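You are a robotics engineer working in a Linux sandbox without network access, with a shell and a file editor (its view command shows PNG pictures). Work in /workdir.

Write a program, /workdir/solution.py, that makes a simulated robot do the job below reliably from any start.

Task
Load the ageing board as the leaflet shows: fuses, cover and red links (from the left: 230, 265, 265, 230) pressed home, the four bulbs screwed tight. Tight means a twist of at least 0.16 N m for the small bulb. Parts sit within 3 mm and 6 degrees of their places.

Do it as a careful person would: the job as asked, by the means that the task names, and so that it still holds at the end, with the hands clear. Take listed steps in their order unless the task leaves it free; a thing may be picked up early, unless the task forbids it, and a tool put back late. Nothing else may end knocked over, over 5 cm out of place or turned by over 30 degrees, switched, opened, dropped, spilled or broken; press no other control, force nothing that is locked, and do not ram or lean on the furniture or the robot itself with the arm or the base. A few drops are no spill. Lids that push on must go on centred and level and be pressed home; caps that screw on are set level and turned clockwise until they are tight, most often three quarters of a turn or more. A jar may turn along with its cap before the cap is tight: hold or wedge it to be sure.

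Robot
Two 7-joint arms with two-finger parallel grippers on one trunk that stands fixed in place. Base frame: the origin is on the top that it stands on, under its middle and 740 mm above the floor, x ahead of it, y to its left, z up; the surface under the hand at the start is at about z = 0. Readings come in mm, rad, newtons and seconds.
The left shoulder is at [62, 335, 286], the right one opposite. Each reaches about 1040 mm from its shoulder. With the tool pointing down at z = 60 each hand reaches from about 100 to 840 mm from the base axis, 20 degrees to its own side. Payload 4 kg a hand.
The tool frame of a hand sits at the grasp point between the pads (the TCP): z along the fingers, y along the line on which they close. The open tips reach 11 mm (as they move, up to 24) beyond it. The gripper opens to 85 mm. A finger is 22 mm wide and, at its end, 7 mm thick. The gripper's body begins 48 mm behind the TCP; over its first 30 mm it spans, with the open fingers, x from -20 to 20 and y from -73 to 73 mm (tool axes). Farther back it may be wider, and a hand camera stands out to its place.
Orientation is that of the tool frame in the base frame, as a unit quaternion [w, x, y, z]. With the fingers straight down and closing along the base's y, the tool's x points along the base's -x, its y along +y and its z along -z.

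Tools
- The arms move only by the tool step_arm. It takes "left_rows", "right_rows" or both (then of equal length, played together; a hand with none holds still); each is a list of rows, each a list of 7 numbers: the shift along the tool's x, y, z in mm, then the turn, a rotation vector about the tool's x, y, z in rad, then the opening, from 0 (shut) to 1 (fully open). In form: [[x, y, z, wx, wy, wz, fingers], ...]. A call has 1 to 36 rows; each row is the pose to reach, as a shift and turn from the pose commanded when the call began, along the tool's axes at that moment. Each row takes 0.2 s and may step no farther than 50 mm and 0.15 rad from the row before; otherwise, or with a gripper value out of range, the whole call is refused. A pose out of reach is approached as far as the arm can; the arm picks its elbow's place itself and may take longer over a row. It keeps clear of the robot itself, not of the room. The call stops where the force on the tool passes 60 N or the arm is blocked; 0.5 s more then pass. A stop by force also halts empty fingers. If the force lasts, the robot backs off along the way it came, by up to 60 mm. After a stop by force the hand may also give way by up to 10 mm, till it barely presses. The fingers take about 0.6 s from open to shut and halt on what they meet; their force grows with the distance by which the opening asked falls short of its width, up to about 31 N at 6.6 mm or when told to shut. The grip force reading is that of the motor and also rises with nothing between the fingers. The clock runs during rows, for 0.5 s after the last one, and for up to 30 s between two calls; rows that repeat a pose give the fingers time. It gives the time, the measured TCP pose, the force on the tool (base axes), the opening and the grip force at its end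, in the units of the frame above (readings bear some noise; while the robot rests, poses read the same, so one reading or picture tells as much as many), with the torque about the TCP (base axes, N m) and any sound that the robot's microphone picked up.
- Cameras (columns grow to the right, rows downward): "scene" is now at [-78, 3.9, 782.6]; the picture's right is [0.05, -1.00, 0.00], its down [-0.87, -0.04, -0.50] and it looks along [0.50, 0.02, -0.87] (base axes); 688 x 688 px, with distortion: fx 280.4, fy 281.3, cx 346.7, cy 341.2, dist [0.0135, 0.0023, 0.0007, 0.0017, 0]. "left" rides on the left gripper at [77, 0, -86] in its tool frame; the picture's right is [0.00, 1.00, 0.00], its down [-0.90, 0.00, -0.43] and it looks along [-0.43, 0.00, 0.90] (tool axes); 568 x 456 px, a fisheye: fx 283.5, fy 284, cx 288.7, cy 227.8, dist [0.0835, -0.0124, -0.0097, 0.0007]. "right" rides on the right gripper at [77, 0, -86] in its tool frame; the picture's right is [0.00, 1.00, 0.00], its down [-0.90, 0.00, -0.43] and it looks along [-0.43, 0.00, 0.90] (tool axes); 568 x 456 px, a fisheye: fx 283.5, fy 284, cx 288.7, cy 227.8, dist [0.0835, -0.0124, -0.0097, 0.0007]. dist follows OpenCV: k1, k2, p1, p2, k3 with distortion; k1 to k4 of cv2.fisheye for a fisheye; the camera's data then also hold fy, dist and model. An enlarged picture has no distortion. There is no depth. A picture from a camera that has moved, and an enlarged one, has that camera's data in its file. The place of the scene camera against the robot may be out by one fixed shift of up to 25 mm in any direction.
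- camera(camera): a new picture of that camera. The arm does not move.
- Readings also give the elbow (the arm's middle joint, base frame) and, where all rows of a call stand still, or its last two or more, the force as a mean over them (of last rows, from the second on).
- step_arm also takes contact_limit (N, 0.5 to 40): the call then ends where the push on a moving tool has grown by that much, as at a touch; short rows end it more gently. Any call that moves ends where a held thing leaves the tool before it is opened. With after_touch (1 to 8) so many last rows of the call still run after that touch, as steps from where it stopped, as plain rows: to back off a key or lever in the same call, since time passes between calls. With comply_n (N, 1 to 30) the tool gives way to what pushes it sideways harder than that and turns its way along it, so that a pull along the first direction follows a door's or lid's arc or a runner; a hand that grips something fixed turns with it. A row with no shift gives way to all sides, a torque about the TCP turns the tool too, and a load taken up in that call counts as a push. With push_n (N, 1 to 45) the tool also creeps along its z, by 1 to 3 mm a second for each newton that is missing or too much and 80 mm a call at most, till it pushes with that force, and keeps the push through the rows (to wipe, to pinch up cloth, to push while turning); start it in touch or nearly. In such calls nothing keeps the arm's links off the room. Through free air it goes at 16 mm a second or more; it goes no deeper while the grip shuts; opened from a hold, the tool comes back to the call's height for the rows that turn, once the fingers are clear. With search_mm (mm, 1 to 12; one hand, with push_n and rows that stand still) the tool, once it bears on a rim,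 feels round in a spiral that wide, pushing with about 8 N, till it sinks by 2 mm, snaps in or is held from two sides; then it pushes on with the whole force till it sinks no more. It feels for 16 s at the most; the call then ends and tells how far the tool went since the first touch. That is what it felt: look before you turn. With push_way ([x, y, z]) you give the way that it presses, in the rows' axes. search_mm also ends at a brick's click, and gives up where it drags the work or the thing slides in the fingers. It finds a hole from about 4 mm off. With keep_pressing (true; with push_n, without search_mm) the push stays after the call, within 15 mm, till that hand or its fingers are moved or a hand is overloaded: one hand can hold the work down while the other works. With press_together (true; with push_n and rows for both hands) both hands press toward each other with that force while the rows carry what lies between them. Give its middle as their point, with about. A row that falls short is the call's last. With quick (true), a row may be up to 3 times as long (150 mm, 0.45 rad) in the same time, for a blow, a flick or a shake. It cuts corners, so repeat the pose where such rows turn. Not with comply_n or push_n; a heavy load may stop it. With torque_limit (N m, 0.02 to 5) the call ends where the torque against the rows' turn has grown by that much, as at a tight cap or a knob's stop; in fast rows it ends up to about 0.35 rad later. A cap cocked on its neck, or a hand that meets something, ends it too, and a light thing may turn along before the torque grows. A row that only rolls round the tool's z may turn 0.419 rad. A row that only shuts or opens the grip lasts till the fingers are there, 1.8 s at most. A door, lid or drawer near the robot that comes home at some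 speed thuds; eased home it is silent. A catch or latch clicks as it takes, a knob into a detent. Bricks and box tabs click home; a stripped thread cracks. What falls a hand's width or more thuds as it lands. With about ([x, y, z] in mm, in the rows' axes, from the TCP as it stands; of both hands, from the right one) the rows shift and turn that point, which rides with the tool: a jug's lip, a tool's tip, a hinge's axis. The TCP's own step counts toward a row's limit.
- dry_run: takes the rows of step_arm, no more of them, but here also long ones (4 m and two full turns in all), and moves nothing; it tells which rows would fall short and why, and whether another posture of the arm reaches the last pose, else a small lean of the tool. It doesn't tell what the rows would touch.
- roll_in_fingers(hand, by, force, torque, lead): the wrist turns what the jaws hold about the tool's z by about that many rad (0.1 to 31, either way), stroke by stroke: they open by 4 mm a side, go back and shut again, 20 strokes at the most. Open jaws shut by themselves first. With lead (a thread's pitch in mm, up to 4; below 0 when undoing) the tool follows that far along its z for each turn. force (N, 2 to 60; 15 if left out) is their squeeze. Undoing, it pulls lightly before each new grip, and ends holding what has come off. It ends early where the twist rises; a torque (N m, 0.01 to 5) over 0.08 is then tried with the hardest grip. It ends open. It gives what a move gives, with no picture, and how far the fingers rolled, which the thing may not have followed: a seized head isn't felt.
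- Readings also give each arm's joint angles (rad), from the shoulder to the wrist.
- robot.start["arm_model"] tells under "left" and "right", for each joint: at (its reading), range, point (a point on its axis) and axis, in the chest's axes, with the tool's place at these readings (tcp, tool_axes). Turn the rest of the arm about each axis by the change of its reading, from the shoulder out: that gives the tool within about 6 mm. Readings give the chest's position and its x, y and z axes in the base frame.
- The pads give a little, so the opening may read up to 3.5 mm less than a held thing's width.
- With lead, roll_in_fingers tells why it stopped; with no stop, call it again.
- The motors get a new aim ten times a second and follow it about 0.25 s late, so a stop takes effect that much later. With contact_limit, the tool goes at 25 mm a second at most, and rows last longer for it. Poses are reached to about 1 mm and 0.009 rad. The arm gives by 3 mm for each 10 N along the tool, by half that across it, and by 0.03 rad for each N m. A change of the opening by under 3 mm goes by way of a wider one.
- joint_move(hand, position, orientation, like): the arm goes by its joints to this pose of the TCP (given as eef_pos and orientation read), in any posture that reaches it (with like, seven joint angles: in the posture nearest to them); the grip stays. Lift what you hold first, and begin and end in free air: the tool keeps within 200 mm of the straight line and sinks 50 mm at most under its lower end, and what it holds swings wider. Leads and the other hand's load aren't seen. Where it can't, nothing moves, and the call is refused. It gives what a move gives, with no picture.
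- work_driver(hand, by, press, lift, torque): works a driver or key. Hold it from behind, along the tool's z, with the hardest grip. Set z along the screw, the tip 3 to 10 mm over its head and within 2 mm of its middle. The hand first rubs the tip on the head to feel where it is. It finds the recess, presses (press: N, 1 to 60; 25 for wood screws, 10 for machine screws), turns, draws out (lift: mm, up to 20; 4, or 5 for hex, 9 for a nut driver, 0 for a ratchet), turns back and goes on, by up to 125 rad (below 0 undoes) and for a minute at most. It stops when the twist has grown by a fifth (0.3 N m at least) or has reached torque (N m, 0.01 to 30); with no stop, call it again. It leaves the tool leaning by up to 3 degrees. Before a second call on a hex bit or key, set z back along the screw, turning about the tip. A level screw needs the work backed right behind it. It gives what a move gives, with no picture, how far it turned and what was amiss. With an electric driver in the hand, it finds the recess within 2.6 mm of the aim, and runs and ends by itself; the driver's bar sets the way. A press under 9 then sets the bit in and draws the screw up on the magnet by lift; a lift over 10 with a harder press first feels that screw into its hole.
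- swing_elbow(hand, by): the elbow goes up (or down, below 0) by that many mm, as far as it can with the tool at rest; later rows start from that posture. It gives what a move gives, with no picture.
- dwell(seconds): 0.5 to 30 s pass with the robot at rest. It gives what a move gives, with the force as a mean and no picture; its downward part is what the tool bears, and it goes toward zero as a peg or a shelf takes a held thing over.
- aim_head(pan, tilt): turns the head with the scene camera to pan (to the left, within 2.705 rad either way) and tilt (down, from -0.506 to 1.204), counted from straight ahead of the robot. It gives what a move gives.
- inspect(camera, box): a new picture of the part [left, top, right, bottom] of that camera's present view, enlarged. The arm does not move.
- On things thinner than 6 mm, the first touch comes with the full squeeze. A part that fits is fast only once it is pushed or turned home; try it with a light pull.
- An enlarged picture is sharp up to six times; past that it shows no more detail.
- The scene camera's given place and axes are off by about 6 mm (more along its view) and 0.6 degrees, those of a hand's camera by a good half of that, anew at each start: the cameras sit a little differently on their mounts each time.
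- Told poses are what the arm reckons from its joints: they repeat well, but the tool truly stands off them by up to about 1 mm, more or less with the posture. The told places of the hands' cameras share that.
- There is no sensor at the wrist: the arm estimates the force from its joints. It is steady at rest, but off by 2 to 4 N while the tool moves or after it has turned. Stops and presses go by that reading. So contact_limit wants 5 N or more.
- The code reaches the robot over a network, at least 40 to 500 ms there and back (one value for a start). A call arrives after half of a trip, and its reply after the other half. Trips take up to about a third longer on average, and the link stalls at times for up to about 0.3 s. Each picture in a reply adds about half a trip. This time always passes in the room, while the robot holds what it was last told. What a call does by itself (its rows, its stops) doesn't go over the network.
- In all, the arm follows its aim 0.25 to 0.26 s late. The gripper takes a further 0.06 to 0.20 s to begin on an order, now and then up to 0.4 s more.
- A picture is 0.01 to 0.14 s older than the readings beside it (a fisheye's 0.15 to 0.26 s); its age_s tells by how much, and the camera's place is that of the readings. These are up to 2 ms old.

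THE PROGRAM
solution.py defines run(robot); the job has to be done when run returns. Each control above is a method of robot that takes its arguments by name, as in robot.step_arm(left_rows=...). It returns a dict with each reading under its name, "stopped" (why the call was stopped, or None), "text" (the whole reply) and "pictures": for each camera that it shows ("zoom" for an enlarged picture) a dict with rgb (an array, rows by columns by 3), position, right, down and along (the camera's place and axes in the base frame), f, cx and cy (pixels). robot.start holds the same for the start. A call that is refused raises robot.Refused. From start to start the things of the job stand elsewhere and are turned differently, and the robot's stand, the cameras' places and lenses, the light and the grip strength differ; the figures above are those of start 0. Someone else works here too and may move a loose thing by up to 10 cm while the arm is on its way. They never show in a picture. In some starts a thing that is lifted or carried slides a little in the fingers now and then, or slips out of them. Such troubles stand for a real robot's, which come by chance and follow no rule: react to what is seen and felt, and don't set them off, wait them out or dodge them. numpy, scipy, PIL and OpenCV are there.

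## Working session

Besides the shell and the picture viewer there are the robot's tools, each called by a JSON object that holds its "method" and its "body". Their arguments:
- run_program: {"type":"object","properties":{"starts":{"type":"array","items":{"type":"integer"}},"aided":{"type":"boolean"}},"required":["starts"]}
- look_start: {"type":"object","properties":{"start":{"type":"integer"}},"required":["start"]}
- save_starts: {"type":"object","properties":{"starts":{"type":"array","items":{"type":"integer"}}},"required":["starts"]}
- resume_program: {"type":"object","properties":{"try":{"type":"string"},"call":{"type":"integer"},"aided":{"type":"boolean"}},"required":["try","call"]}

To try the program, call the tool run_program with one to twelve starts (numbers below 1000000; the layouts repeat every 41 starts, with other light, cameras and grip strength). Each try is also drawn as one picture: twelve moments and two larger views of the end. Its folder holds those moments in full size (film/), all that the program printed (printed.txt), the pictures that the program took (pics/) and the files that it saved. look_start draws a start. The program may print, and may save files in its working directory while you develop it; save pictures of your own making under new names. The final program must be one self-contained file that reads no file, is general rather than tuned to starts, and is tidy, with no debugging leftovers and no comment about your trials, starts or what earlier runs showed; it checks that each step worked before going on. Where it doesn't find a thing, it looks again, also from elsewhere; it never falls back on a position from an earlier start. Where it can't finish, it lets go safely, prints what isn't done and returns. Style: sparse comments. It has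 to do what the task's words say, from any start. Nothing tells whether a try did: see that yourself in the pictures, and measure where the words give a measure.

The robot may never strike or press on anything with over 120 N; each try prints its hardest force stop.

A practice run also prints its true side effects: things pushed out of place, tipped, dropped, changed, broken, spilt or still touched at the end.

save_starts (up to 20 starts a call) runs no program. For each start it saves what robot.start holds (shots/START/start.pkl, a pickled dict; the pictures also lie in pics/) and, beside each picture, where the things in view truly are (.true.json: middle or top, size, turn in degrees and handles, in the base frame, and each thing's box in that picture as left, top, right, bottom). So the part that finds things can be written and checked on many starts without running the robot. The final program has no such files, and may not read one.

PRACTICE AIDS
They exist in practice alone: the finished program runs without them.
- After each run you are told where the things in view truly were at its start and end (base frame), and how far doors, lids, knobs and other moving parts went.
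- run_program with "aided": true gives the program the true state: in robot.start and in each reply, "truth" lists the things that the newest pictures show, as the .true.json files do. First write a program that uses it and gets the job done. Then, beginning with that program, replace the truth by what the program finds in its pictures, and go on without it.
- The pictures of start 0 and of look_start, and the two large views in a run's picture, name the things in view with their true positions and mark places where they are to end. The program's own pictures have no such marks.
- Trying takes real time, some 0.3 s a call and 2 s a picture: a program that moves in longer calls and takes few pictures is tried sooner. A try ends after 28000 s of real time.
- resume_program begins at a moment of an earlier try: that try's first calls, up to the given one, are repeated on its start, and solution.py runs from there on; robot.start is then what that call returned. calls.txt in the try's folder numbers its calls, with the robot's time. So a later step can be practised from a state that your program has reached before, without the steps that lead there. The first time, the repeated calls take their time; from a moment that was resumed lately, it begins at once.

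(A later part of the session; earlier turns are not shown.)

```bash
cd /workdir && cat src/a_core.py src/b_models.py src/c_view.py
```

```text
"""Loads the ageing board: fuses, cover, links, bulbs.

Lengths are in mm and poses are 4 x 4 matrices in the base frame. Parts are found by fitting
their outlines in several pictures; grips and paths are chosen against a model of the bench.
"""
import collections
import contextlib
import functools
import itertools
import time

import cv2
import numpy as np
from scipy.spatial.transform import Rotation

X, Y, Z = np.eye(3)
DEG = np.pi / 180


class Setback(Exception):
    """A step did not work; the part is looked for and tried again."""


# ---------------------------------------------------------------- geometry

def norm(v):
    return np.linalg.norm(v, axis=-1)


def unit(v):
    v = np.asarray(v, float)
    return v / np.maximum(norm(v), 1e-9)[..., None]


def dot(a, b):
    return (a * b).sum(-1)


def wrap(angle):
    return (angle + np.pi) % (2 * np.pi) - np.pi


def ramp(x, low, high):
    return np.clip((x - low) / (high - low), 0, 1)


def barred(condition):
    return np.where(condition, np.inf, 0)


def heading(angle):
    return np.stack([np.cos(angle), np.sin(angle), np.zeros_like(angle)], -1)


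def frame(axes, origin=(0, 0, 0)):
    origin = np.asarray(origin, float)
    T = np.zeros(np.broadcast_shapes(axes.shape[:-2], origin.shape[:-1]) + (4, 4))
    T[..., :3, :3], T[..., :3, 3], T[..., 3, 3] = axes, origin, 1
    return T


def shift(by):
    return frame(np.eye(3), by)


def above(T, height):
    return shift(height * Z) @ T


def turn(axis, angle=1.0):
    v = np.asarray(axis, float) * np.asarray(angle, float)[..., None]
    return frame(Rotation.from_rotvec(v.reshape(-1, 3)).as_matrix().reshape(v.shape + (3,)))


def turn_of(T):
    return Rotation.from_matrix(T[..., :3, :3]).as_rotvec()


def swing(a, b):
    """The smallest turn that takes direction a to direction b."""
    return turn(unit(np.cross(a, b) + 1e-8 * X), np.arccos(np.clip(dot(a, b), -1, 1)))


def pos(T):
    return T[..., :3, 3]


def inv(T):
    back = np.swapaxes(T[..., :3, :3], -1, -2)
    return frame(back, -(back @ T[..., :3, 3:])[..., 0])


def rotate(T, vectors):
    return vectors @ np.swapaxes(T[..., :3, :3], -1, -2)


def apply(T, points):
    points = np.asarray(points, float)
    return rotate(T, points) + (pos(T) if points.ndim == 1 else pos(T)[..., None, :])


def twist(v):
    return shift(v[:3]) @ turn(v[3:])


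DOWN = turn(Y, np.pi)


# A solid is a row: its pose, three half sizes and a radius that rounds it about its z.

def solid(T, half, radius=0):
    return np.r_[T.ravel(), half, radius]


def box(x0, x1, y0, y1, z0, z1):
    low, high = np.array([x0, y0, z0]), np.array([x1, y1, z1])
    return solid(shift((low + high) / 2), abs(high - low) / 2)


def post(x, y, radius, z0, z1):
    return solid(shift([x, y, (z0 + z1) / 2]), [0, 0, abs(z1 - z0) / 2], radius)


def rod(a, b, radius):
    return solid(shift((a + b) / 2) @ swing(Z, unit(b - a)), [0, 0, norm(b - a) / 2 + radius], radius)


def placed(T, solids):
    solids = np.array(solids).reshape(-1, 20)
    solids[:, :16] = (T @ solids[:, :16].reshape(-1, 4, 4)).reshape(-1, 16)
    return solids


def distance(points, solids, far=60.0):
    """Signed distance from points to the nearest solid, cut off at far."""
    flat = np.ascontiguousarray(np.reshape(points, (-1, 3)).T, np.float32)
    best = np.full(flat.shape[1], far, np.float32)
    if not best.size:
        return best.reshape(np.shape(points)[:-1])
    low, high = flat.min(1), flat.max(1)
    for row in solids:
        T, half, radius = row[:16].reshape(4, 4), row[16:19], row[19]
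        span = abs(T[:3, :3]) @ (half + [radius, radius, 0]) + far
        if (pos(T) - span > high).any() or (pos(T) + span < low).any():
            continue
        near = np.flatnonzero((abs(flat - np.float32(pos(T))[:, None]) < np.float32(span)[:, None]).all(0))
        q = abs(T[:3, :3].T @ (flat[:, near] - T[:3, 3:])) - half[:, None]
        side = np.hypot(*np.maximum(q[:2], 0)) + np.minimum(q[:2].max(0), 0) - radius
        d = np.hypot(np.maximum(side, 0), np.maximum(q[2], 0)) + np.minimum(np.maximum(side, q[2]), 0)
        best[near] = np.minimum(best[near], d)
    return best.reshape(np.shape(points)[:-1])


def hidden(points, eye, solids, skip=2.5):
    """Which points have a solid between them and the eye."""
    ray = eye - points
    length = norm(ray)
    ray = ray / length[:, None]
    blocked = np.zeros(len(points), bool)
    for row in solids:
        T, half, radius = row[:16].reshape(4, 4), row[16:19], row[19]
        start, way = (points - pos(T)) @ T[:3, :3], ray @ T[:3, :3] + 1e-9
        edge = np.sign(way) * (half + [radius, radius, 0])
        enter, leave = ((-edge - start) / way).max(1), ((edge - start) / way).min(1)
        if radius:
            a, b = dot(way[:, :2], way[:, :2]), dot(way[:, :2], start[:, :2])
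            root = np.sqrt(np.maximum(b * b - a * (dot(start[:, :2], start[:, :2]) - radius ** 2), 0))
            enter, leave = np.maximum(enter, (-b - root) / a), np.minimum(leave, (-b + root) / a)
        blocked |= np.maximum(enter, skip) < np.minimum(leave, length - 30)
    return blocked


def skin(solids, step):
    """Points on the surface of solids, about step apart."""
    points = []
    for row in solids:
        T, half, radius = row[:16].reshape(4, 4), row[16:19], row[19]
        ticks = [np.linspace(-h, h, int(np.ceil(2 * h / step)) + 1) for h in half]
        if radius:
            ring = radius * heading(np.linspace(0, 2 * np.pi, max(12, int(6.3 * radius / step)), endpoint=False))
            own = (ring + ticks[2][:, None, None] * Z).reshape(-1, 3)
            own = np.vstack([own, half[2] * Z, -half[2] * Z])
        else:
            own = np.stack(np.meshgrid(*ticks), -1).reshape(-1, 3)
            own = own[(abs(own) > half - 1e-6).any(1)]
        points.append(apply(T, own))
    return np.vstack(points)


# ---------------------------------------------------------------- shapes

# Colour weights that are higher inside an edge than outside it; PALE takes any contrast.
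RED, YELLOW, LIGHT, PALE = np.array([[1, -.5, -.5], [1, 1, -2], [.6, .2, .2], [0, 0, 0]])


def edge(points, along, out, tone, faces, radius=0):
    """Edge samples; they show where just one of the two faces looks at the camera."""
    columns = np.broadcast_arrays(points, along, out, tone, faces[0], faces[1], np.full(3, radius))
    return np.stack(columns, -2).reshape(-1, 7, 3).astype(float)


def line(a, b, count):
    a, b = np.array(a, float), np.array(b, float)
    return a + (np.arange(count)[:, None] + 0.5) / count * (b - a), unit(b - a)


def compass(count):
    return heading(np.arange(count) * 2 * np.pi / count)


def disc(x, y, z, radius, tone, count=16):
    out = compass(count)
    return edge([x, y, z] + radius * out, np.cross(Z, out), out, tone, (Z, 0 * Z))


def panel(corners, tone, step):
    corners = np.array(corners, float)
    face = unit(np.cross(corners[1] - corners[0], corners[2] - corners[1]))
    sides = [line(a, b, int(norm(b - a) / step) + 2) for a, b in zip(corners, np.roll(corners, -1, 0))]
    return np.vstack([edge(p, t, np.cross(t, face), tone, (face, 0 * Z)) for p, t in sides])


def block_outline(middle, half, radius, tone, step):
    half, axes, edges = np.array(half) - radius, np.eye(3), []
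    for k, s, t in itertools.product(range(3), (-1, 1), (-1, 1)):
        a, b = s * axes[k - 1], t * axes[k - 2]
        points, along = line((a + b - axes[k]) * half, (a + b + axes[k]) * half, int(2 * half[k] / step) + 1)
        edges.append(edge(points + middle, along, a + b, tone, (a, b), radius))
    return np.vstack(edges)


def lathe_outline(profile, tone, step, count=24):
    """Outline of a convex body turned about z, from (radius, z) pairs going upward."""
    out, profile = compass(count), np.array(profile, float)
    rings = [r * out + z * Z for r, z in profile]
    slopes = unit(np.diff(profile, axis=0))
    faces = [dz * out - dr * Z for dr, dz in slopes]
    edges = [edge(ring, np.cross(Z, out), a + b, tone, (a, b)) for ring, a, b in zip(rings[1:], faces, faces[1:])]
    for k, face in enumerate(faces):
        if slopes[k, 1] > 0.3:
            sides = [rotate(turn(Z, s * np.pi / count), face) for s in (-1, 1)]
            n = int(norm(profile[k + 1] - profile[k]) / step) + 1
            points = rings[k] + ((np.arange(n) + 0.5) / n)[:, None, None] * (rings[k + 1] - rings[k])
            edges.append(edge(points, unit(rings[k + 1] - rings[k]), face, tone, sides))
    return np.vstack(edges)


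def fuse_outline():
    out = compass(14)
    arcs = [edge(4.95 * out + 3 * s * Z, np.cross(Z, out), s * Z, RED, (out, 0 * Z)) for s in (-1, 1)]
    sides = [lathe_outline([(4.95, low), (4.95, high)], tone, 2.5)
             for low, high, tone in ((-18, -3.5, PALE), (-2.5, 2.5, RED), (3.5, 18, PALE))]
    return np.vstack(arcs + sides)


# The rig's frame: on the bench under the middle of the fuse strip, y along it toward channel 1.
CHANNELS = (120, 40, -40, -120)
VOLTS = (230, 265, 265, 230)
BAR_X, SOCKET_X = -58, 62
CUPS = [(-5 + a, 280 + b) for a in (-42, 42) for b in (-40, 40)]
BOARD, STRIP = box(-88, 98, -170, 170, 0, 31.7), box(-15, 15, -149, 149, 32, 36.6)
BAR, TRAY, PLATE = box(-66, -50, -147, 147, 32, 47), box(-90, 100, -348, -212, 0, 6), box(-68, 58, 219, 341, 0, 6)
BENCH = box(-360, 440, -2000, 490, -50, 0)
SOCKETS = [post(SOCKET_X, y, r, 30, z) for y in CHANNELS for r, z in ((20, 62), (23, 37))]
CLIPS = [box(-8, 8, y - 18, y + 18, 35, 52) for y in CHANNELS]
RIG = [BENCH, BOARD, STRIP, BAR, TRAY, PLATE, box(-12, 12, -192, 192, 0, 2), box(98, 124, -129, -117, 0, 20),
       *SOCKETS, *[post(0, y, 4.5, 0, 4.5) for y in (-184, 184)],
       *[box(x - 1.3, x + 1.3, y + d - 3.5, y + d + 3.5, 35, 51.6) for y in CHANNELS for d in (-14.5, 14.5) for x in (-7, 7)],
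       *[box(-4, 4, y + d - 1, y + d + 1, 35, 47) for y in CHANNELS for d in (-21, 21)],
       *[box(x - 8, x + 8, -329, -231, 6, 21) for x in (-70, -20)],
       *[box(x + a, x + b, y - 3, y + 3, 6, z) for x in (33, 77) for y in (-330, -302, -258, -230)
         for a, b, z in ((-8.5, -5.7, 17.5), (-5.7, 5.7, 15), (5.7, 8.5, 17.5))],
       *[post(x, y, 19.5, 0, 31) for x, y in CUPS]]
SIDE_WALL = box(-1500, 600, -1500, -1345, 0, 1500)
SURROUNDS = [SIDE_WALL, box(440, 600, -2000, 2000, 0, 1500), box(160, 325, -1300, -420, 0, 100), post(300, -878, 135, 60, 400),
             solid(shift([375, -750, 265]) @ turn(Y, 18.4 * DEG), [22, 415, 165]), box(300, 420, -420, -365, 0, 130),
             box(-250, 440, 640, 2000, 0, 150), box(-360, 440, 490, 2000, -50, 0)]
RIG_OUTLINE = np.vstack([
    *[disc(BAR_X, y + d, 47, 2.15, -LIGHT, 8) for y in CHANNELS for d in (-19, 0, 19)],
    *[disc(x, y + d, 21, 2.3, -LIGHT, 8) for x in (-70, -20) for y in (-312, -248) for d in (-9.5, 9.5)],
    *[disc(SOCKET_X, y, 62.2, 15.6, (YELLOW - LIGHT) / 2, 20) for y in CHANNELS],
    *[block_outline(pos(s[:16].reshape(4, 4)), s[16:19], r, tone, 20)
      for s, r, tone in ((BOARD, 1.5, LIGHT), (STRIP, 0.5, -LIGHT), (BAR, 0, -LIGHT), (TRAY, 0.5, LIGHT))]])

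LEAFLET = [solid(shift([-21, 0, 132]) @ turn(Y, 29.6 * DEG), [4, 213, 155]), box(-60, 98, -213, 213, 0, 60),
           box(0, 98, -213, 213, 0, 170)]
LEAFLET_OUTLINE = panel([(-96, 210, 1), (-96, -210, 1), (54, -210, 264), (54, 210, 264)], LIGHT, 45)

MAST = [post(0, 0, 54, 0, 100), box(-80, 77, -28, 28, 92, 126), rod(100 * Z, 760 * Z - 110 * X, 28)]


def tip_reach(gap):
    """How far the fingertips reach beyond the TCP at an opening."""
    return np.sqrt(57.5 ** 2 - (gap / 2 - 5.5) ** 2) - 33.4


def pads(gap):
    tip, y = tip_reach(gap), gap / 2
    return [box(-11, 11, s * y, s * (y + 7), tip - 38, tip) for s in (-1, 1)]


def knuckles(gap):
    tip, y = tip_reach(gap), gap / 2
    steps = ((8, 7, 13, 10, 38), (14, 4, 21, 34, 58))
    return [box(-x, x, s * (y + y0), s * (y + y1), tip - z1, tip - z0) for s in (-1, 1) for x, y0, y1, z0, z1 in steps]


HAND = [box(-20, 20, -72, 72, -95, -46), post(0, 0, 42, -150, -74), box(-58, 97, -18, 18, -125, -68),
        box(30, 78, -48, 48, -200, -145), post(0, 0, 50, -360, -150)]
HAND_BALLS = [(0, 0, -335, 54), (0, 0, -255, 50), (0, 0, -185, 52), (0, 0, -105, 44), (84, 0, -84, 20), (-44, 0, -84, 20),
              (0, -56, -62, 22), (0, 56, -62, 22), (54, -24, -170, 28), (54, 24, -170, 28)]


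# ---------------------------------------------------------------- pictures

def told_pose(picture):
    u, _, v = np.linalg.svd(np.array([picture["right"], picture["down"], picture["along"]]).T)
    return frame(u @ v, picture["position"])


class View:
    """A picture with the pose of its camera and the solids of the robot that may hide things."""

    def __init__(self, picture, pose, screens, blue=1, tool=None):
        self.picture, self.pose, self.screens, self.blue, self.tool = picture, pose, screens, blue, tool
        self.focal = np.array([picture["f"], picture.get("fy", picture["f"])])
        self.middle = np.array([picture["cx"], picture["cy"]])
        self.size = np.array(picture["rgb"].shape[1::-1])
        self.rgb = cv2.GaussianBlur(picture["rgb"] * np.float32([1, 1, blue]), (0, 0), 0.8)
        self.tints = {}

    @property
    def eye(self):
        return pos(self.pose)

    def project(self, points):
        q = (points - self.eye) @ self.pose[:3, :3]
        xy = q[..., :2] / np.maximum(q[..., 2:], 1e-3)
        model, k = self.picture.get("model"), self.picture.get("dist")
        if model == "fisheye":
            r = np.maximum(norm(xy), 1e-9)
            t = np.minimum(np.arctan(r), 1.35)
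            xy = xy * (t * np.polyval([k[3], k[2], k[1], k[0], 1], t * t) / r)[..., None]
        elif model:
            rr = dot(xy, xy)[..., None]
            skew = np.array([k[3], k[2]])
            xy = xy * (np.polyval([k[4], k[1], k[0], 1], np.minimum(rr, 4)) + 2 * dot(xy, skew)[..., None]) + rr * skew
        return xy * self.focal + self.middle

    def ray(self, pixels):
        xy = ((np.reshape(pixels, (-1, 1, 2)) - self.middle) / self.focal).astype(float)
        model, k = self.picture.get("model"), np.array(self.picture.get("dist", 0), float)
        if model == "fisheye":
            xy = cv2.fisheye.undistortPoints(xy, np.eye(3), k)
        elif model:
            xy = cv2.undistortPoints(xy, np.eye(3), k)
        rays = unit(rotate(self.pose, np.c_[xy[:, 0], np.ones(len(xy))]))
        return rays.reshape(np.shape(pixels)[:-1] + (3,))

    def at_height(self, pixels, z):
        ray = self.ray(pixels)
        return self.eye + ray * ((z - self.eye[2]) / np.minimum(ray[..., 2], -1e-3))[..., None]

    def frames(self, points):
        uv = self.project(points)
        inside = ((uv > 2) & (uv < self.size - 3)).all(-1)
        return inside & (dot(unit(points - self.eye), self.pose[:3, 2]) > 0.53)

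    def sees(self, points, solids):
        seen = self.frames(points)
        seen[seen] = ~hidden(points[seen], self.eye, [*solids, *self.screens])
        return seen

    def grain(self, point):
        """Size of a pixel at a point, in mm."""
        across = unit(np.cross(point - self.eye, self.pose[:3, 1]))
        return 1 / max(norm(self.project(point + across) - self.project(point)), 1e-3)

    def tinted(self, test):
        if test not in self.tints:
            self.tints[test] = np.float32(test(self.rgb))
        return self.tints[test]

    def colours(self, points, layer=None):
        layer = self.rgb if layer is None else layer
        uv = np.clip(self.project(points), -9, 9999).astype(np.float32).reshape(-1, 2)
        padded = np.resize(uv, (len(uv) // 512 + 1, 512, 2))
        found = cv2.remap(layer, padded, None, cv2.INTER_LINEAR, borderMode=cv2.BORDER_REPLICATE)
        return found.reshape(-1, *layer.shape[2:])[:len(uv)].reshape(np.shape(points)[:-1] + layer.shape[2:])
```

```bash
cd /workdir && cat src/h_plan.py src/i_job.py
```

```text
# ---------------------------------------------------------------- choosing grips

STANDOFF = 36
SLACKS = 16, 10, 6, 4, 24  # by how much the fingers may be opened beyond a part's width
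DEAD_END = 20.0  # cost of a place from which a part has to be moved once more
Move = collections.namedtuple("Move", "cost arm grip pick opening place")
# Poses to which a part may be brought, each with the cost of what is then still to be done.
Goals = collections.namedtuple("Goals", "poses onward")


def rough_costs(arm, poses, tools, widths, solids):
    """Cost of each tool pose at each pose of a part, judged by the arm's strain, the fingertips and a few balls."""
    tips = np.array([np.c_[x + 0 * widths, side * (widths / 2 + y), tip_reach(widths)]
                     for x in (-11, -4, 4, 11) for y in (1, 9) for side in (-1, 1)]).transpose(1, 0, 2)
    tools = pairs(poses, tools)
    costs, free = np.full(len(tools), np.inf), np.flatnonzero(tools[:, 2, 2] < -0.3)
    free = free[distance(apply(tools[free], tips[free % len(tips)]), solids, 2).min(1) > 0.6]
    for *middle, radius in HAND_BALLS:
        free = free[distance(apply(tools[free], middle), solids, radius + 7) > radius + 6]
    if len(free):
        costs[free] = arm.strain(tools[free])
    free = np.flatnonzero(costs < np.inf)
    costs[free] += barred(arm.elbow_room(tools[free], solids, 9) < 8)
    return costs.reshape(len(poses), -1)


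def crowding(arm, tool, width, solids, own=()):
    """Cost of what is near the hand at a grip and on its way there, and the opening to come with."""
    best = np.inf, width + 6
    if arm.room(tool[None], width, solids, far=1) < 0.4:
        return best
    way = np.array([above(tool, 32), tool, above(tool, 3), *(tool @ shift(-STANDOFF * k * Z) for k in (0.3, 0.6, 1))])
    strain, shut = arm.strain(way), arm.room(way[[0, 2]], width, solids, far=5).min()
    if np.isinf(strain).any():
        return best
    for slack in SLACKS if width else (0,):
        cost = 0.5 * (strain.max() - strain[1]) + 0.06 * abs(slack - 16) + barred(shut < 0.4)
        if cost + 3 * ramp(shut, 4, 0) < best[0]:
            room = arm.room(way[1:], width + slack, [*solids, *own], far=5)
            best = min(best, (cost + barred(room.min() < 0.4) + 3 * ramp(min(*room[1:], shut), 4, 0), width + slack))
    return best


def best_move(arm, part, picks, grips, least, goals, solids, patience):
    """The cheapest way to take a part, seen as at any of the poses picks, to any of the goals.
    For each grip, least tells what placing costs at best."""
    def extra(some):
        pick, g = np.unravel_index(some[0], costs.shape)
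        grip = grips[g]
        cost, opening = crowding(arm, picks[pick] @ grip.aim, grip.width, solids, part.solids)
        if cost < np.inf and g not in ends:
            rough = rough_costs(arm, places, grip.tool[None], grip.width[None], solids)[:, 0] + onward
            ends[g] = cheapest(rough, lambda k: crowding(arm, places[k[0]] @ grip.tool, grip.width, solids)[0], 20, 1)
        if cost == np.inf or ends[g][0] is None:
            return np.inf
        moves[some[0]] = grip, picks[pick], opening, places[ends[g][0]]
        return cost + ends[g][1] - least[g]

    (places, onward), ends, moves = goals, {}, {None: [None] * 4}
    costs = rough_costs(arm, picks, grips.aim, grips.width, solids) + grips.cost + least
    index, cost = cheapest(costs.ravel(), extra, 1500, 1, patience)
    return Move(cost, arm, *moves[index])


def seating_move(arm, part, goals, solids):
    grips = part.kind.grips
    least = (rough_costs(arm, goals.poses, grips.tool, grips.width, solids) + goals.onward[:, None]).min(0)
    return best_move(arm, part, part.pose @ part.kind.twins, grips, least, goals, solids, 30)


def bred_grips(arm, part, face, landings, solids, random):
    """Grips on a face, bred to fit where the part lies and to let it down on a flat place.
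    Landings are poses there with their costs. Gives the grips and what landing costs with each."""
    whole_pads = skin(pads(face.width), 4.5)
    tips = whole_pads[whole_pads[:, 2] > tip_reach(face.width) - 10]
    fingers = np.vstack([tips, skin(knuckles(face.width), 14)])
    sides, draws = np.sign(fingers) * Y, random.uniform(-1, 1, (1500, 11))
    for spread in (0.5, 0.4, 0.3, 0.25, 0.2, 0.15, 0.1, 0):
        hand = np.vstack([tips, skin(HAND, 50 if spread > 0.2 else 24)])
        kept = 5 * (np.arange(len(hand)) >= len(tips))
        grips = rough_grips(face, part.kind.twins, part.pose, draws)
        aims, landed = part.pose @ grips.aim, []
        for pose, cost in landings:
            tools = pose @ grips.tool
            lean, low = np.arccos(np.clip(-tools[:, 2, 2], -1, 1)), (apply(tools, hand)[..., 2] - kept).min(1)
            landed.append(cost + 1.5 * lean + 40 * ramp(lean, 1.2, 2.2) + 2 * np.maximum(1.5 - low, 0))
        slack = np.sort(SLACKS)[np.int32((draws[:, 10, None, None] + 1) * 0.499 * len(SLACKS))]
        opened = apply(aims, fingers + sides * slack / 2 + Z * (tip_reach(face.width + slack) - tip_reach(face.width)))
        room = np.minimum((distance(apply(aims, hand), solids, 9) - kept).min(1), distance(opened, [*solids, *part.solids], 4).min(1))
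        costs = grips.cost + np.minimum(arm.strain(aims), 25) + np.min(landed, 0) + 3 * ramp(room, 4, 0) + 3 * np.maximum(1.2 - room, 0)
        costs += 4 * np.maximum(-0.5 - distance(apply(grips.tool, whole_pads), part.kind.solids, 1).min(1), 0)
        best = np.argsort(costs)[:60]
        if costs[best[0]] > 25 + 60 * spread:
            break
        draws = np.resize(draws[best], (400, 11))
        draws[60:] = np.clip(draws[60:] + spread * random.normal(size=(340, 11)) * (random.random((340, 11)) < 0.4), -1, 1)
    turned = grips[best]
    turned.tool, turned.aim = turned.tool @ turn(Z, np.pi), turned.aim @ turn(Z, np.pi)
    return joined(grips[best], turned[:12]), np.min(landed, 0)[np.r_[best, best[:12]]]


@functools.lru_cache(None)
def floor_grips(kind, rest):
    """The grips that clear the mat on which a part rests."""
    def low(grip):
        points, kept = hand_skin(round(grip.width))
        return (apply(kind.rests[rest] @ grip.tool, points)[:, 2] - kept).min()

    return kind.grips[[low(grip) > 0.8 for grip in kind.grips]]


def onward_costs(arm, kind, rest, stages, goals, solids):
    """What it costs an arm to seat a part from each of some poses on the mat."""
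    def seating(some):
        costs = rough_costs(arm, goals.poses, some.tool, some.width, solids) + goals.onward[:, None] + some.cost
        tools, widths = pairs(goals.poses, some.tool), np.tile(some.width, len(goals.poses))
        index, cost = cheapest(costs.ravel(), lambda k: crowding(arm, tools[k[0]], widths[k[0]], solids)[0], 12, 1, patience=2)
        return some[[(index or 0) % len(some)]], cost

    grips, onward = floor_grips(kind, rest), np.full(len(stages), DEAD_END)
    slants = np.unique(grips.tool[:, :3, :3].round(2) + 0, axis=0, return_inverse=True)[1].ravel()
    for grip, cost in (seating(grips[slants == slant]) for slant in set(slants)):
        if cost < np.inf:
            costs = cost + rough_costs(arm, stages, grip.tool, grip.width, solids)[:, 0]
            for k in np.argsort(costs)[:min(25, (costs < DEAD_END).sum())]:
                tools = shift(pos(stages[k])) @ turns(Z, (-4, 4)) @ frame(stages[k, :3, :3]) @ grip.tool[0]
                onward[k] = min(onward[k], costs[k] + max(crowding(arm, tool, grip.width[0], solids)[0] for tool in tools))
    return onward


def staging_move(arm, part, choices, solids, random):
    """The best move to a stage. Each choice gives the goals for one way of resting."""
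    landings = [(shift(-pos(stages[0]) * [1, 1, 0]) @ stages[0], onward.min()) for stages, onward in choices]
    grips, least = zip(*(bred_grips(arm, part, face, landings, solids, random) for face in part.kind.faces))
    goals = Goals(*map(np.concatenate, zip(*choices)))
    return best_move(arm, part, part.pose[None], joined(*grips), np.concatenate(least), goals, solids, 150)


def pressing_tools(kind):
    """Poses, in a part's frame, at which the shut fingertips bear on its top."""
    leans = np.vstack([turns(axis, both_ways(0, 8, 16, 25, 35, 45)) for axis in (X, Y)])
    tools = pairs(turns(Z, range(0, 360, 90)) @ DOWN, leans)
    tips = np.array([[x, y, tip_reach(0)] for x in (-8, 8) for y in (-4, 4)])
    corners = rotate(tools, tips)
    lowest = corners[..., 2:] < corners[..., 2:].min(1, keepdims=True) + 0.1
    top = skin(kind.solids, 1)[:, 2].max()
    return shift(top * Z - (corners * lowest).sum(1) / lowest.sum(1)) @ tools


# ---------------------------------------------------------------- the job

TIME_ALLOWED = 6000


class Job(Bench):
    def __init__(self, robot):
        super().__init__(robot)
        self.held, self.hold, self.troubles, self.random = None, None, [], np.random.default_rng(0)

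    def stages(self, part, rest):
        """Poses on free parts of the mat at which a part may be put down."""
        things = [s for s in self.solids(but=part) if s[11] > 0]
        spots = apply(self.rig, np.mgrid[-270:271:60, -390:421:60, 0:1].reshape(3, -1).T)
        spots = spots[(spots[:, 0] > 70) & (distance(spots + Z, things) > 50) & (distance(spots + 150 * Z, things, 120) > 95)]
        poses = pairs(shift(spots), turns(Z, range(0, 360, 45))) @ part.kind.rests[rest]
        points = apply(poses, skin(part.kind.solids, 20))
        on_mat = distance(points * [1, 1, 0] - 25 * Z, placed(self.rig, BENCH)).max(1) < -20
        return poses[on_mat & (distance(points, things).min(1) > 25)]

    def openings(self, part, holders=()):
        """The goals at the vacant seats, and at those of some holders that are free."""
        kind, ways = part.kind, pairs(turns(Z, (0, 180)), part.kind.twins)
        places, costs = self.vacant(kind), [0] * len(self.vacant(kind))
        for holder in holders:
            if distance(apply(self.rig, holder), [s for other in self.loose for s in other.solids]) > 20:
                places.append(holder)
                costs.append(2 + self.plan_seating(part, pose=self.rig @ shift(holder)).cost)
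        return Goals(pairs(above(self.rig @ shift(places), kind.brought), ways), np.repeat(costs, len(ways)))

    def either_arm(self, choose, enough):
        """The better of the moves of both arms; the one at work is preferred."""
        first = choose(self.active)
        if first.cost < enough:
            return first
        second = choose(self.other(self.active))
        return second if second.cost < first.cost - 0.7 else first

    def plan_seating(self, part, holders=(), pose=None):
        goals, seen = self.openings(part, holders), part if pose is None else Part(part.kind, pose)
        return self.either_arm(lambda arm: seating_move(arm, seen, goals, self.obstacles(arm, part)), 1.5)

    def plan_staging(self, part):
        kind, goals, choices = part.kind, self.openings(part, part.kind.holders), []
        for rest in kind.steady:
            stages = self.stages(part, rest)
            if len(stages):
                way = norm(pos(stages) - pos(part.pose))
                costs = np.min([onward_costs(arm, kind, rest, stages, goals, self.obstacles(arm, part)) for arm in self.arms], 0)
                alike = stages[:, :3, 2] @ rotate(turn(Z, self.random.normal()), part.pose[:3, 2])
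                costs += 5 * (costs == DEAD_END) * (alike - alike.min())
                costs += way / 400 + 3 * (way < 60) + 0.5 * self.random.random(len(way))
                best = np.argsort(costs)[:120]
                choices.append(Goals(pairs(stages[best], turns(Z, (0, 180))), np.repeat(costs[best], 2)))
        if not choices:
            return Move(np.inf, *[None] * 5)
        return self.either_arm(lambda arm: staging_move(arm, part, choices, self.obstacles(arm, part), self.random), 4)

    def sight_board(self, view, solids):
        """The rig's pose as a hand sees it from close by."""
        rig, agree = fit(RIG_OUTLINE, self.rig, [view], (3, 2, 1.2, 0.8), (2, 2, 0.3, 0.001, 0.001, 0.01), solids)
        if not agree[0] > 0.4:
            raise Setback("the board is not seen where it was")
        return rig

    def troubled(self, part):
        return sum(norm(pos(part.pose) - place) < 25 for place in self.troubles)

    def approach(self, part, move):
        """Brings the hand before a part and takes a last look at it. Gives the tool pose to go on to."""
        arm, kind, others = move.arm, part.kind, self.solids(but=part)
        self.take_turn(arm)
        arm.grip(move.opening)
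        arm.travel(move.pick @ move.grip.aim @ shift(-STANDOFF * Z), self.solids(arm))
        view = arm.look(pos(part.pose), 130)
        pose, agree = fit(kind.outline, part.pose, [view], (4, 2, 1), (2, 2, 0, 0, 0, 0.05), others)
        if not agree[0] > 0.55 or filling(kind, pose, view, others) < 0.5 or norm(pos(pose) - pos(part.pose)) > 6:
            if self.troubled(part) < 2:
                raise Setback("it is not where it was")
            pose = part.pose
        part.pose = pose @ inv(part.pose) @ move.pick
        return part.pose @ move.grip.aim

    def pick(self, part, move):
        arm, tool = move.arm, self.approach(part, move)
        arm.settle(tool @ shift(-(STANDOFF - 6) * Z))
        arm.balks.append(tool)
        if arm.ease(tool, 15) > 3:
            raise Setback("the fingers met something")
        arm.settle(tool)
        arm.grip(0)
        if not -1.5 < arm.gap - 0.98 * move.grip.width < 2.2 + 0.04 * move.grip.width:
            arm.grip(max(arm.gap + 4, move.opening))
            raise Setback("the grip is not right")
        self.loose.remove(part)
        self.held, self.hold = part, shift(pos(inv(arm.pose) @ tool) * [1, 0, 1]) @ inv(move.grip.tool)
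        if arm.ease(above(arm.pose, 32), 30) > 10:
            raise Setback("it does not come free")
        arm.balks.pop()

    def carry(self, arm, goal):
        load = skin(placed(self.hold, self.held.kind.solids), 7)
        arm.travel(goal @ inv(self.hold), self.solids(arm), load)

    def sight_hold(self, arm):
        """Measures how the part sits in the fingers. Gives the view."""
        kind, guess = self.held.kind, arm.pose @ self.hold
        view = arm.look(pos(guess) - 12 * Z, 190)
        x, drop, pitch = np.mgrid[-4:5, 0:13, -30:31:5].reshape(3, -1)
        places = pos(self.hold) + np.outer(x, X) - np.outer(drop, arm.pose[2, :3] * [1, 0, 1])
        slides = arm.pose @ shift(places) @ turns(Y, pitch) @ frame(self.hold[:3, :3])
        slid = slides[(likeness(kind.outline, slides, [view], 1) - 0.01 * norm(np.c_[2 * x, drop, pitch / 3])).argmax()]
        (pose, agree), (other, rival) = (fit(kind.outline, start, [view], (2.5, 1.5, 0.8), spread, self.solids(), arm.pose) for start, spread in
                                         ((guess, (1, 1, 0.15, 0.002, 0.004, 0.002)), (slid, (2, 1, 0.4, 0.01, 0.05, 0.01))))
        if rival[0] > agree[0] + 0.2:
            pose, agree = other, rival
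        if arm.gap < 5 or not agree[0] > 0.4:
            raise Setback("it is not seen in the fingers")
        self.hold = inv(arm.pose) @ pose
        # The pads centre the part, so what it seems to be off between them is the camera's error.
        error = shift(-pos(self.hold) * Y)
        arm.mount, self.hold = error @ arm.mount, error @ self.hold
        view.pose = arm.camera(view.tool)
        return view

    def release(self, arm):
        width = arm.gap
        arm.grip(min(crowding(arm, above(arm.pose, 3), width, self.solids())[1], width + 12))
        part, self.held = self.held, None
        part.pose, part.sure = arm.pose @ self.hold, False
        self.loose.append(part)
        arm.ease(arm.pose @ shift(-STANDOFF * Z), 30)

    def put_down(self, arm, pose):
        self.carry(arm, above(pose, 30))
        arm.ease(above(pose, -0.5) @ inv(self.hold), 7)
        self.release(arm)

    def set_in(self, arm, seat):
        """Sets the held part into its seat, given in the rig's frame, and lets go. Tells whether it snapped home."""
        kind = self.held.kind
        for _ in range(3):
            self.carry(arm, above(self.rig @ seat, kind.entry + 12))
            view = self.sight_hold(arm)
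            rig = self.sight_board(view, self.solids() + [*placed(arm.pose @ self.hold, kind.solids)])
            tool, self.robot.heard = rig @ above(seat, kind.lodge) @ inv(self.hold), ""
            arm.settle(above(tool, kind.entry - kind.lodge + 4))
            cramped = arm.room(np.array([above(tool, height) for height in range(1, 5)]), arm.gap, placed(rig, RIG)) < 0.6
            short = arm.ease(above(tool, 1 + cramped.sum()), 8)
            if kind is Fuse and short < 5:
                arm.settle(above(tool, max(pos(arm.pose)[2] - pos(tool)[2], 0.8)), rotate(rig, Y))
            if kind in (Cover, Link):
                arm.press(22, search_mm=3)
            short = pos(arm.pose)[2] - pos(tool)[2]
            if short < 6:
                self.release(arm)
                return "snap" in self.robot.heard and short < 1.2 and tool[2, 2] < -0.93
            arm.ease(above(arm.pose, max(kind.entry + 15 - kind.lodge - short, 10)), 30)
        raise Setback("it does not go in")

    def come_to(self, part, seat, tools, width):
        """Brings a hand near the best of some tool poses at a seat. Gives the arm and the seat's pose
        and the tool's as seen from there."""
        def best(arm):
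            costs, others = arm.strain(poses) + 0.3 * arm.effort(poses) + 2 * (arm is not self.active), self.obstacles(arm, part)
            return arm, *cheapest(costs, lambda some: crowding(arm, poses[some[0]], width, others)[0], batch=1)

        poses = self.rig @ seat @ tools
        arm, index, _ = min(map(best, self.arms), key=lambda choice: choice[2])
        if index is None:
            raise Setback("no hand can get at it")
        self.take_turn(arm)
        arm.grip(crowding(arm, poses[index], width, self.solids(but=part))[1])
        arm.travel(above(poses[index], STANDOFF if part.kind is Bulb else 24), self.solids(arm))
        pose = self.sight_board(arm.look(pos(part.pose), 190), self.solids()) @ seat
        return arm, pose, pose @ tools[index]

    def centre(self, fuse, seat):
        """Squares a fuse that lies on its clips between the end stops."""
        tools = pairs(Fuse.twins, neat_grips(Fuse.faces[0], [0], (0, 4, 8), [2.5]).tool)
        arm, _, tool = self.come_to(fuse, above(seat, Fuse.lodge), tools, 38)
        arm.ease(tool, 10)
        arm.settle(tool, tool[:3, 1])
        arm.grip(33)
        arm.grip(48)
        arm.ease(above(arm.pose, 26), 30)

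    def press_home(self, part, seat):
        arm, pose, tool = self.come_to(part, seat, pressing_tools(part.kind), 0)
        arm.settle(above(tool, 14))
        if arm.ease(above(tool, 6), 8) < 5:
            arm.press(26)
        proud = distance(apply(arm.pose, skin(pads(0), 1)), placed(pose, part.kind.solids)).min()
        arm.ease(above(arm.pose, 28), 30)
        if not -3 < proud < (2.5 if "snap" in self.robot.heard else 1.4):
            raise Setback("it does not go home")

    def screw(self, bulb, seat):
        tools = pairs(Bulb.twins, neat_grips(Bulb.faces[0], [0], [0], [13]).tool)
        arm, _, tool = self.come_to(bulb, above(seat, Bulb.lodge), tools, 45)
        arm.settle(above(tool, STANDOFF))
        if arm.ease(tool, 15) > 3:
            raise Setback("the fingers met something")
        arm.settle(tool)
        for _ in range(2):
            reply = self.robot.call("roll_in_fingers", hand=arm.name, by=25, force=20, torque=0.45, lead=3.6)
            tight = "torque asked" in (reply["stopped"] or "")
            if tight:
                break
        arm.opening, sunk = arm.gap, pos(tool)[2] - pos(arm.pose)[2]
        arm.ease(above(arm.pose, 48), 30)
        if not tight or sunk < min(pos(bulb.pose)[2] - pos(seat)[2], Bulb.lodge) - 3.5:
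            raise Setback("it does not screw in")

    def sits(self, part, seat, view):
        place = self.sight_board(view, self.solids()) @ seat
        pose, agree = fit(part.kind.outline, place, [view], (4, 2, 1), (1, 1, 0.2, 0.005, 0.005, 0.05), self.solids(but=part))
        return agree[0] > 0.55 and norm(pos(pose) - pos(place)) < 2.2 and angle_between(pose, place) < 4 * DEG

    def confirm(self, part, seat):
        """Checks by sight that a part sits in its place."""
        part.pose = self.rig @ seat
        if not (self.sits(part, seat, self.active.look(pos(part.pose), 190)) or self.sits(part, seat, self.inspect(pos(part.pose), 200, 190))):
            raise Setback("it does not sit in its place")
        self.loose.remove(part)
        self.seated.append(part)

    def on_board(self, part):
        return distance(pos(part.pose) * [1, 1, 0], placed(self.rig, BOARD)) <= 0

    def next_part(self, kind):
        """The part of a kind to take next, measured from close by."""
        def rank(part):
            return self.troubled(part) // 2 - 2 * self.on_board(part), part.pose[2, 2] > 0.8, not part.sure, -part.agree

        def measured():
            for _ in range(6):
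                part = min((part for part in self.loose if part.kind is kind), key=rank, default=None)
                if part is None or part.sure:
                    return part
                self.troubles.append(pos(part.pose))
                self.examine(part)
                self.troubles.pop()

        for part in self.loose[:]:
            if part in self.loose and not part.sure and self.on_board(part):
                with contextlib.suppress(Setback):
                    self.examine(part)
        if not measured():
            self.survey()
            self.hunt(measured, 16)
        part = measured()
        if not part:
            raise Setback("none is found")
        return part

    def seat_under(self, part):
        """The seat in which a part is lodged, if there is one."""
        pose = inv(self.rig) @ part.pose
        square = (part.kind is Bulb or abs(pose[1, 1]) > 0.96) and (part.kind is Fuse or pose[2, 2] > 0.96)
        for seat in self.vacant(part.kind):
            if square and norm((pos(pose) - seat)[:2]) < 7 and pos(pose)[2] - seat[2] < part.kind.lodge + 7:
                return shift(seat)

    def shift_aside(self, part, move):
        self.pick(part, move)
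        self.put_down(move.arm, move.place)

    def make_room(self, part):
        """Moves away what may be in the way of a part, where it lies or on the board."""
        near = [other for other in self.loose if other is not part
                and (distance(pos(part.pose), other.solids, 99) < 70 or self.on_board(other))]
        other = min(near, key=lambda other: distance(pos(part.pose), other.solids, 99) + 20 * self.troubled(other), default=None)
        if other and not other.sure:
            return self.examine(other)
        if other:
            self.troubles.append(pos(other.pose))
            other.sure, move = False, self.plan_staging(other)
            if move.cost < np.inf:
                return self.shift_aside(other, move)
        raise Setback("no hand can get at it")

    def load_one(self, kind):
        part = self.next_part(kind)
        seat, home, askew = self.seat_under(part), False, True
        self.troubles.append(pos(part.pose))
        part.sure, self.robot.heard = False, ""
        if seat is None or self.troubled(part) % 3 == 0:
            move = self.plan_seating(part)
            if move.cost > 5 and kind.holders:
                move = self.plan_seating(part, kind.holders)
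            if move.cost > 7:
                aside = self.plan_staging(part)
                if aside.cost + 2 < move.cost:
                    return self.shift_aside(part, aside)
            if move.cost == np.inf:
                return self.make_room(part)
            way_in = above(inv(self.rig) @ move.place, -kind.brought)
            self.pick(part, move)
            seat, home, askew = shift(pos(way_in)), self.set_in(move.arm, way_in), move.grip.width < 38
            if any(norm(pos(seat) - holder) < 1 for holder in kind.holders):
                return
        if kind is Fuse and askew:
            with contextlib.suppress(Setback):
                self.centre(part, seat)
        if not home:
            (self.screw if kind is Bulb else self.press_home)(part, seat)
        self.confirm(part, seat)

    def recover(self):
        """Leaves the working hand empty and clear after a setback."""
        arm = self.active
        try:
            arm.ease(above(arm.pose, np.clip(170 - pos(arm.pose)[2], 5, 40)), 30)
            if self.held and arm.gap > 5:
                self.put_down(arm, self.held.pose)
        except Setback:
            with contextlib.suppress(Setback):
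                if self.held and arm.gap > 5:
                    arm.ease(above(arm.pose, -pos(arm.pose)[2]), 7)
            with contextlib.suppress(Setback):
                if self.held and arm.gap > 5:
                    self.release(arm)
        if self.held:
            self.look_for(Part(self.held.kind, shift(apply(arm.pose, pos(self.hold)) * [1, 1, 0]) @ self.held.kind.rests[0], 0.6))

    def look_for(self, lost):
        """Looks for a part where it fell, and over the whole bench if it is not there."""
        self.loose, self.held = self.loose + [lost], None
        count = self.count(lost.kind)
        with contextlib.suppress(Setback):
            self.examine(lost)
            if self.count(lost.kind) < count:
                self.survey()

    def work(self):
        try:
            self.orient()
        except Setback as why:
            print(f"looking again: {why}")
            self.orient()
        self.survey()
        self.hunt(lambda: all(self.count(kind) >= len(kind.seats) for kind in KINDS), 6)
        for kind in KINDS:
            for attempt in itertools.count():
                if not self.vacant(kind):
                    break
                if attempt == 16 + 6 * len(kind.seats) or self.robot.readings["time_s"] > TIME_ALLOWED:
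                    return
                try:
                    self.load_one(kind)
                except Setback as why:
                    print(f"{kind.name}: {why}")
                    self.recover()


def run(robot):
    job = Job(Robot(robot))
    try:
        job.work()
        for arm in job.arms:
            job.park(arm)
    except Setback as why:
        print(f"stopped: {why}")
    left = [f"{len(job.vacant(kind))} x {kind.name}" for kind in KINDS if job.vacant(kind)]
    print("not done: " + ", ".join(left) if left else "the board is loaded")
```

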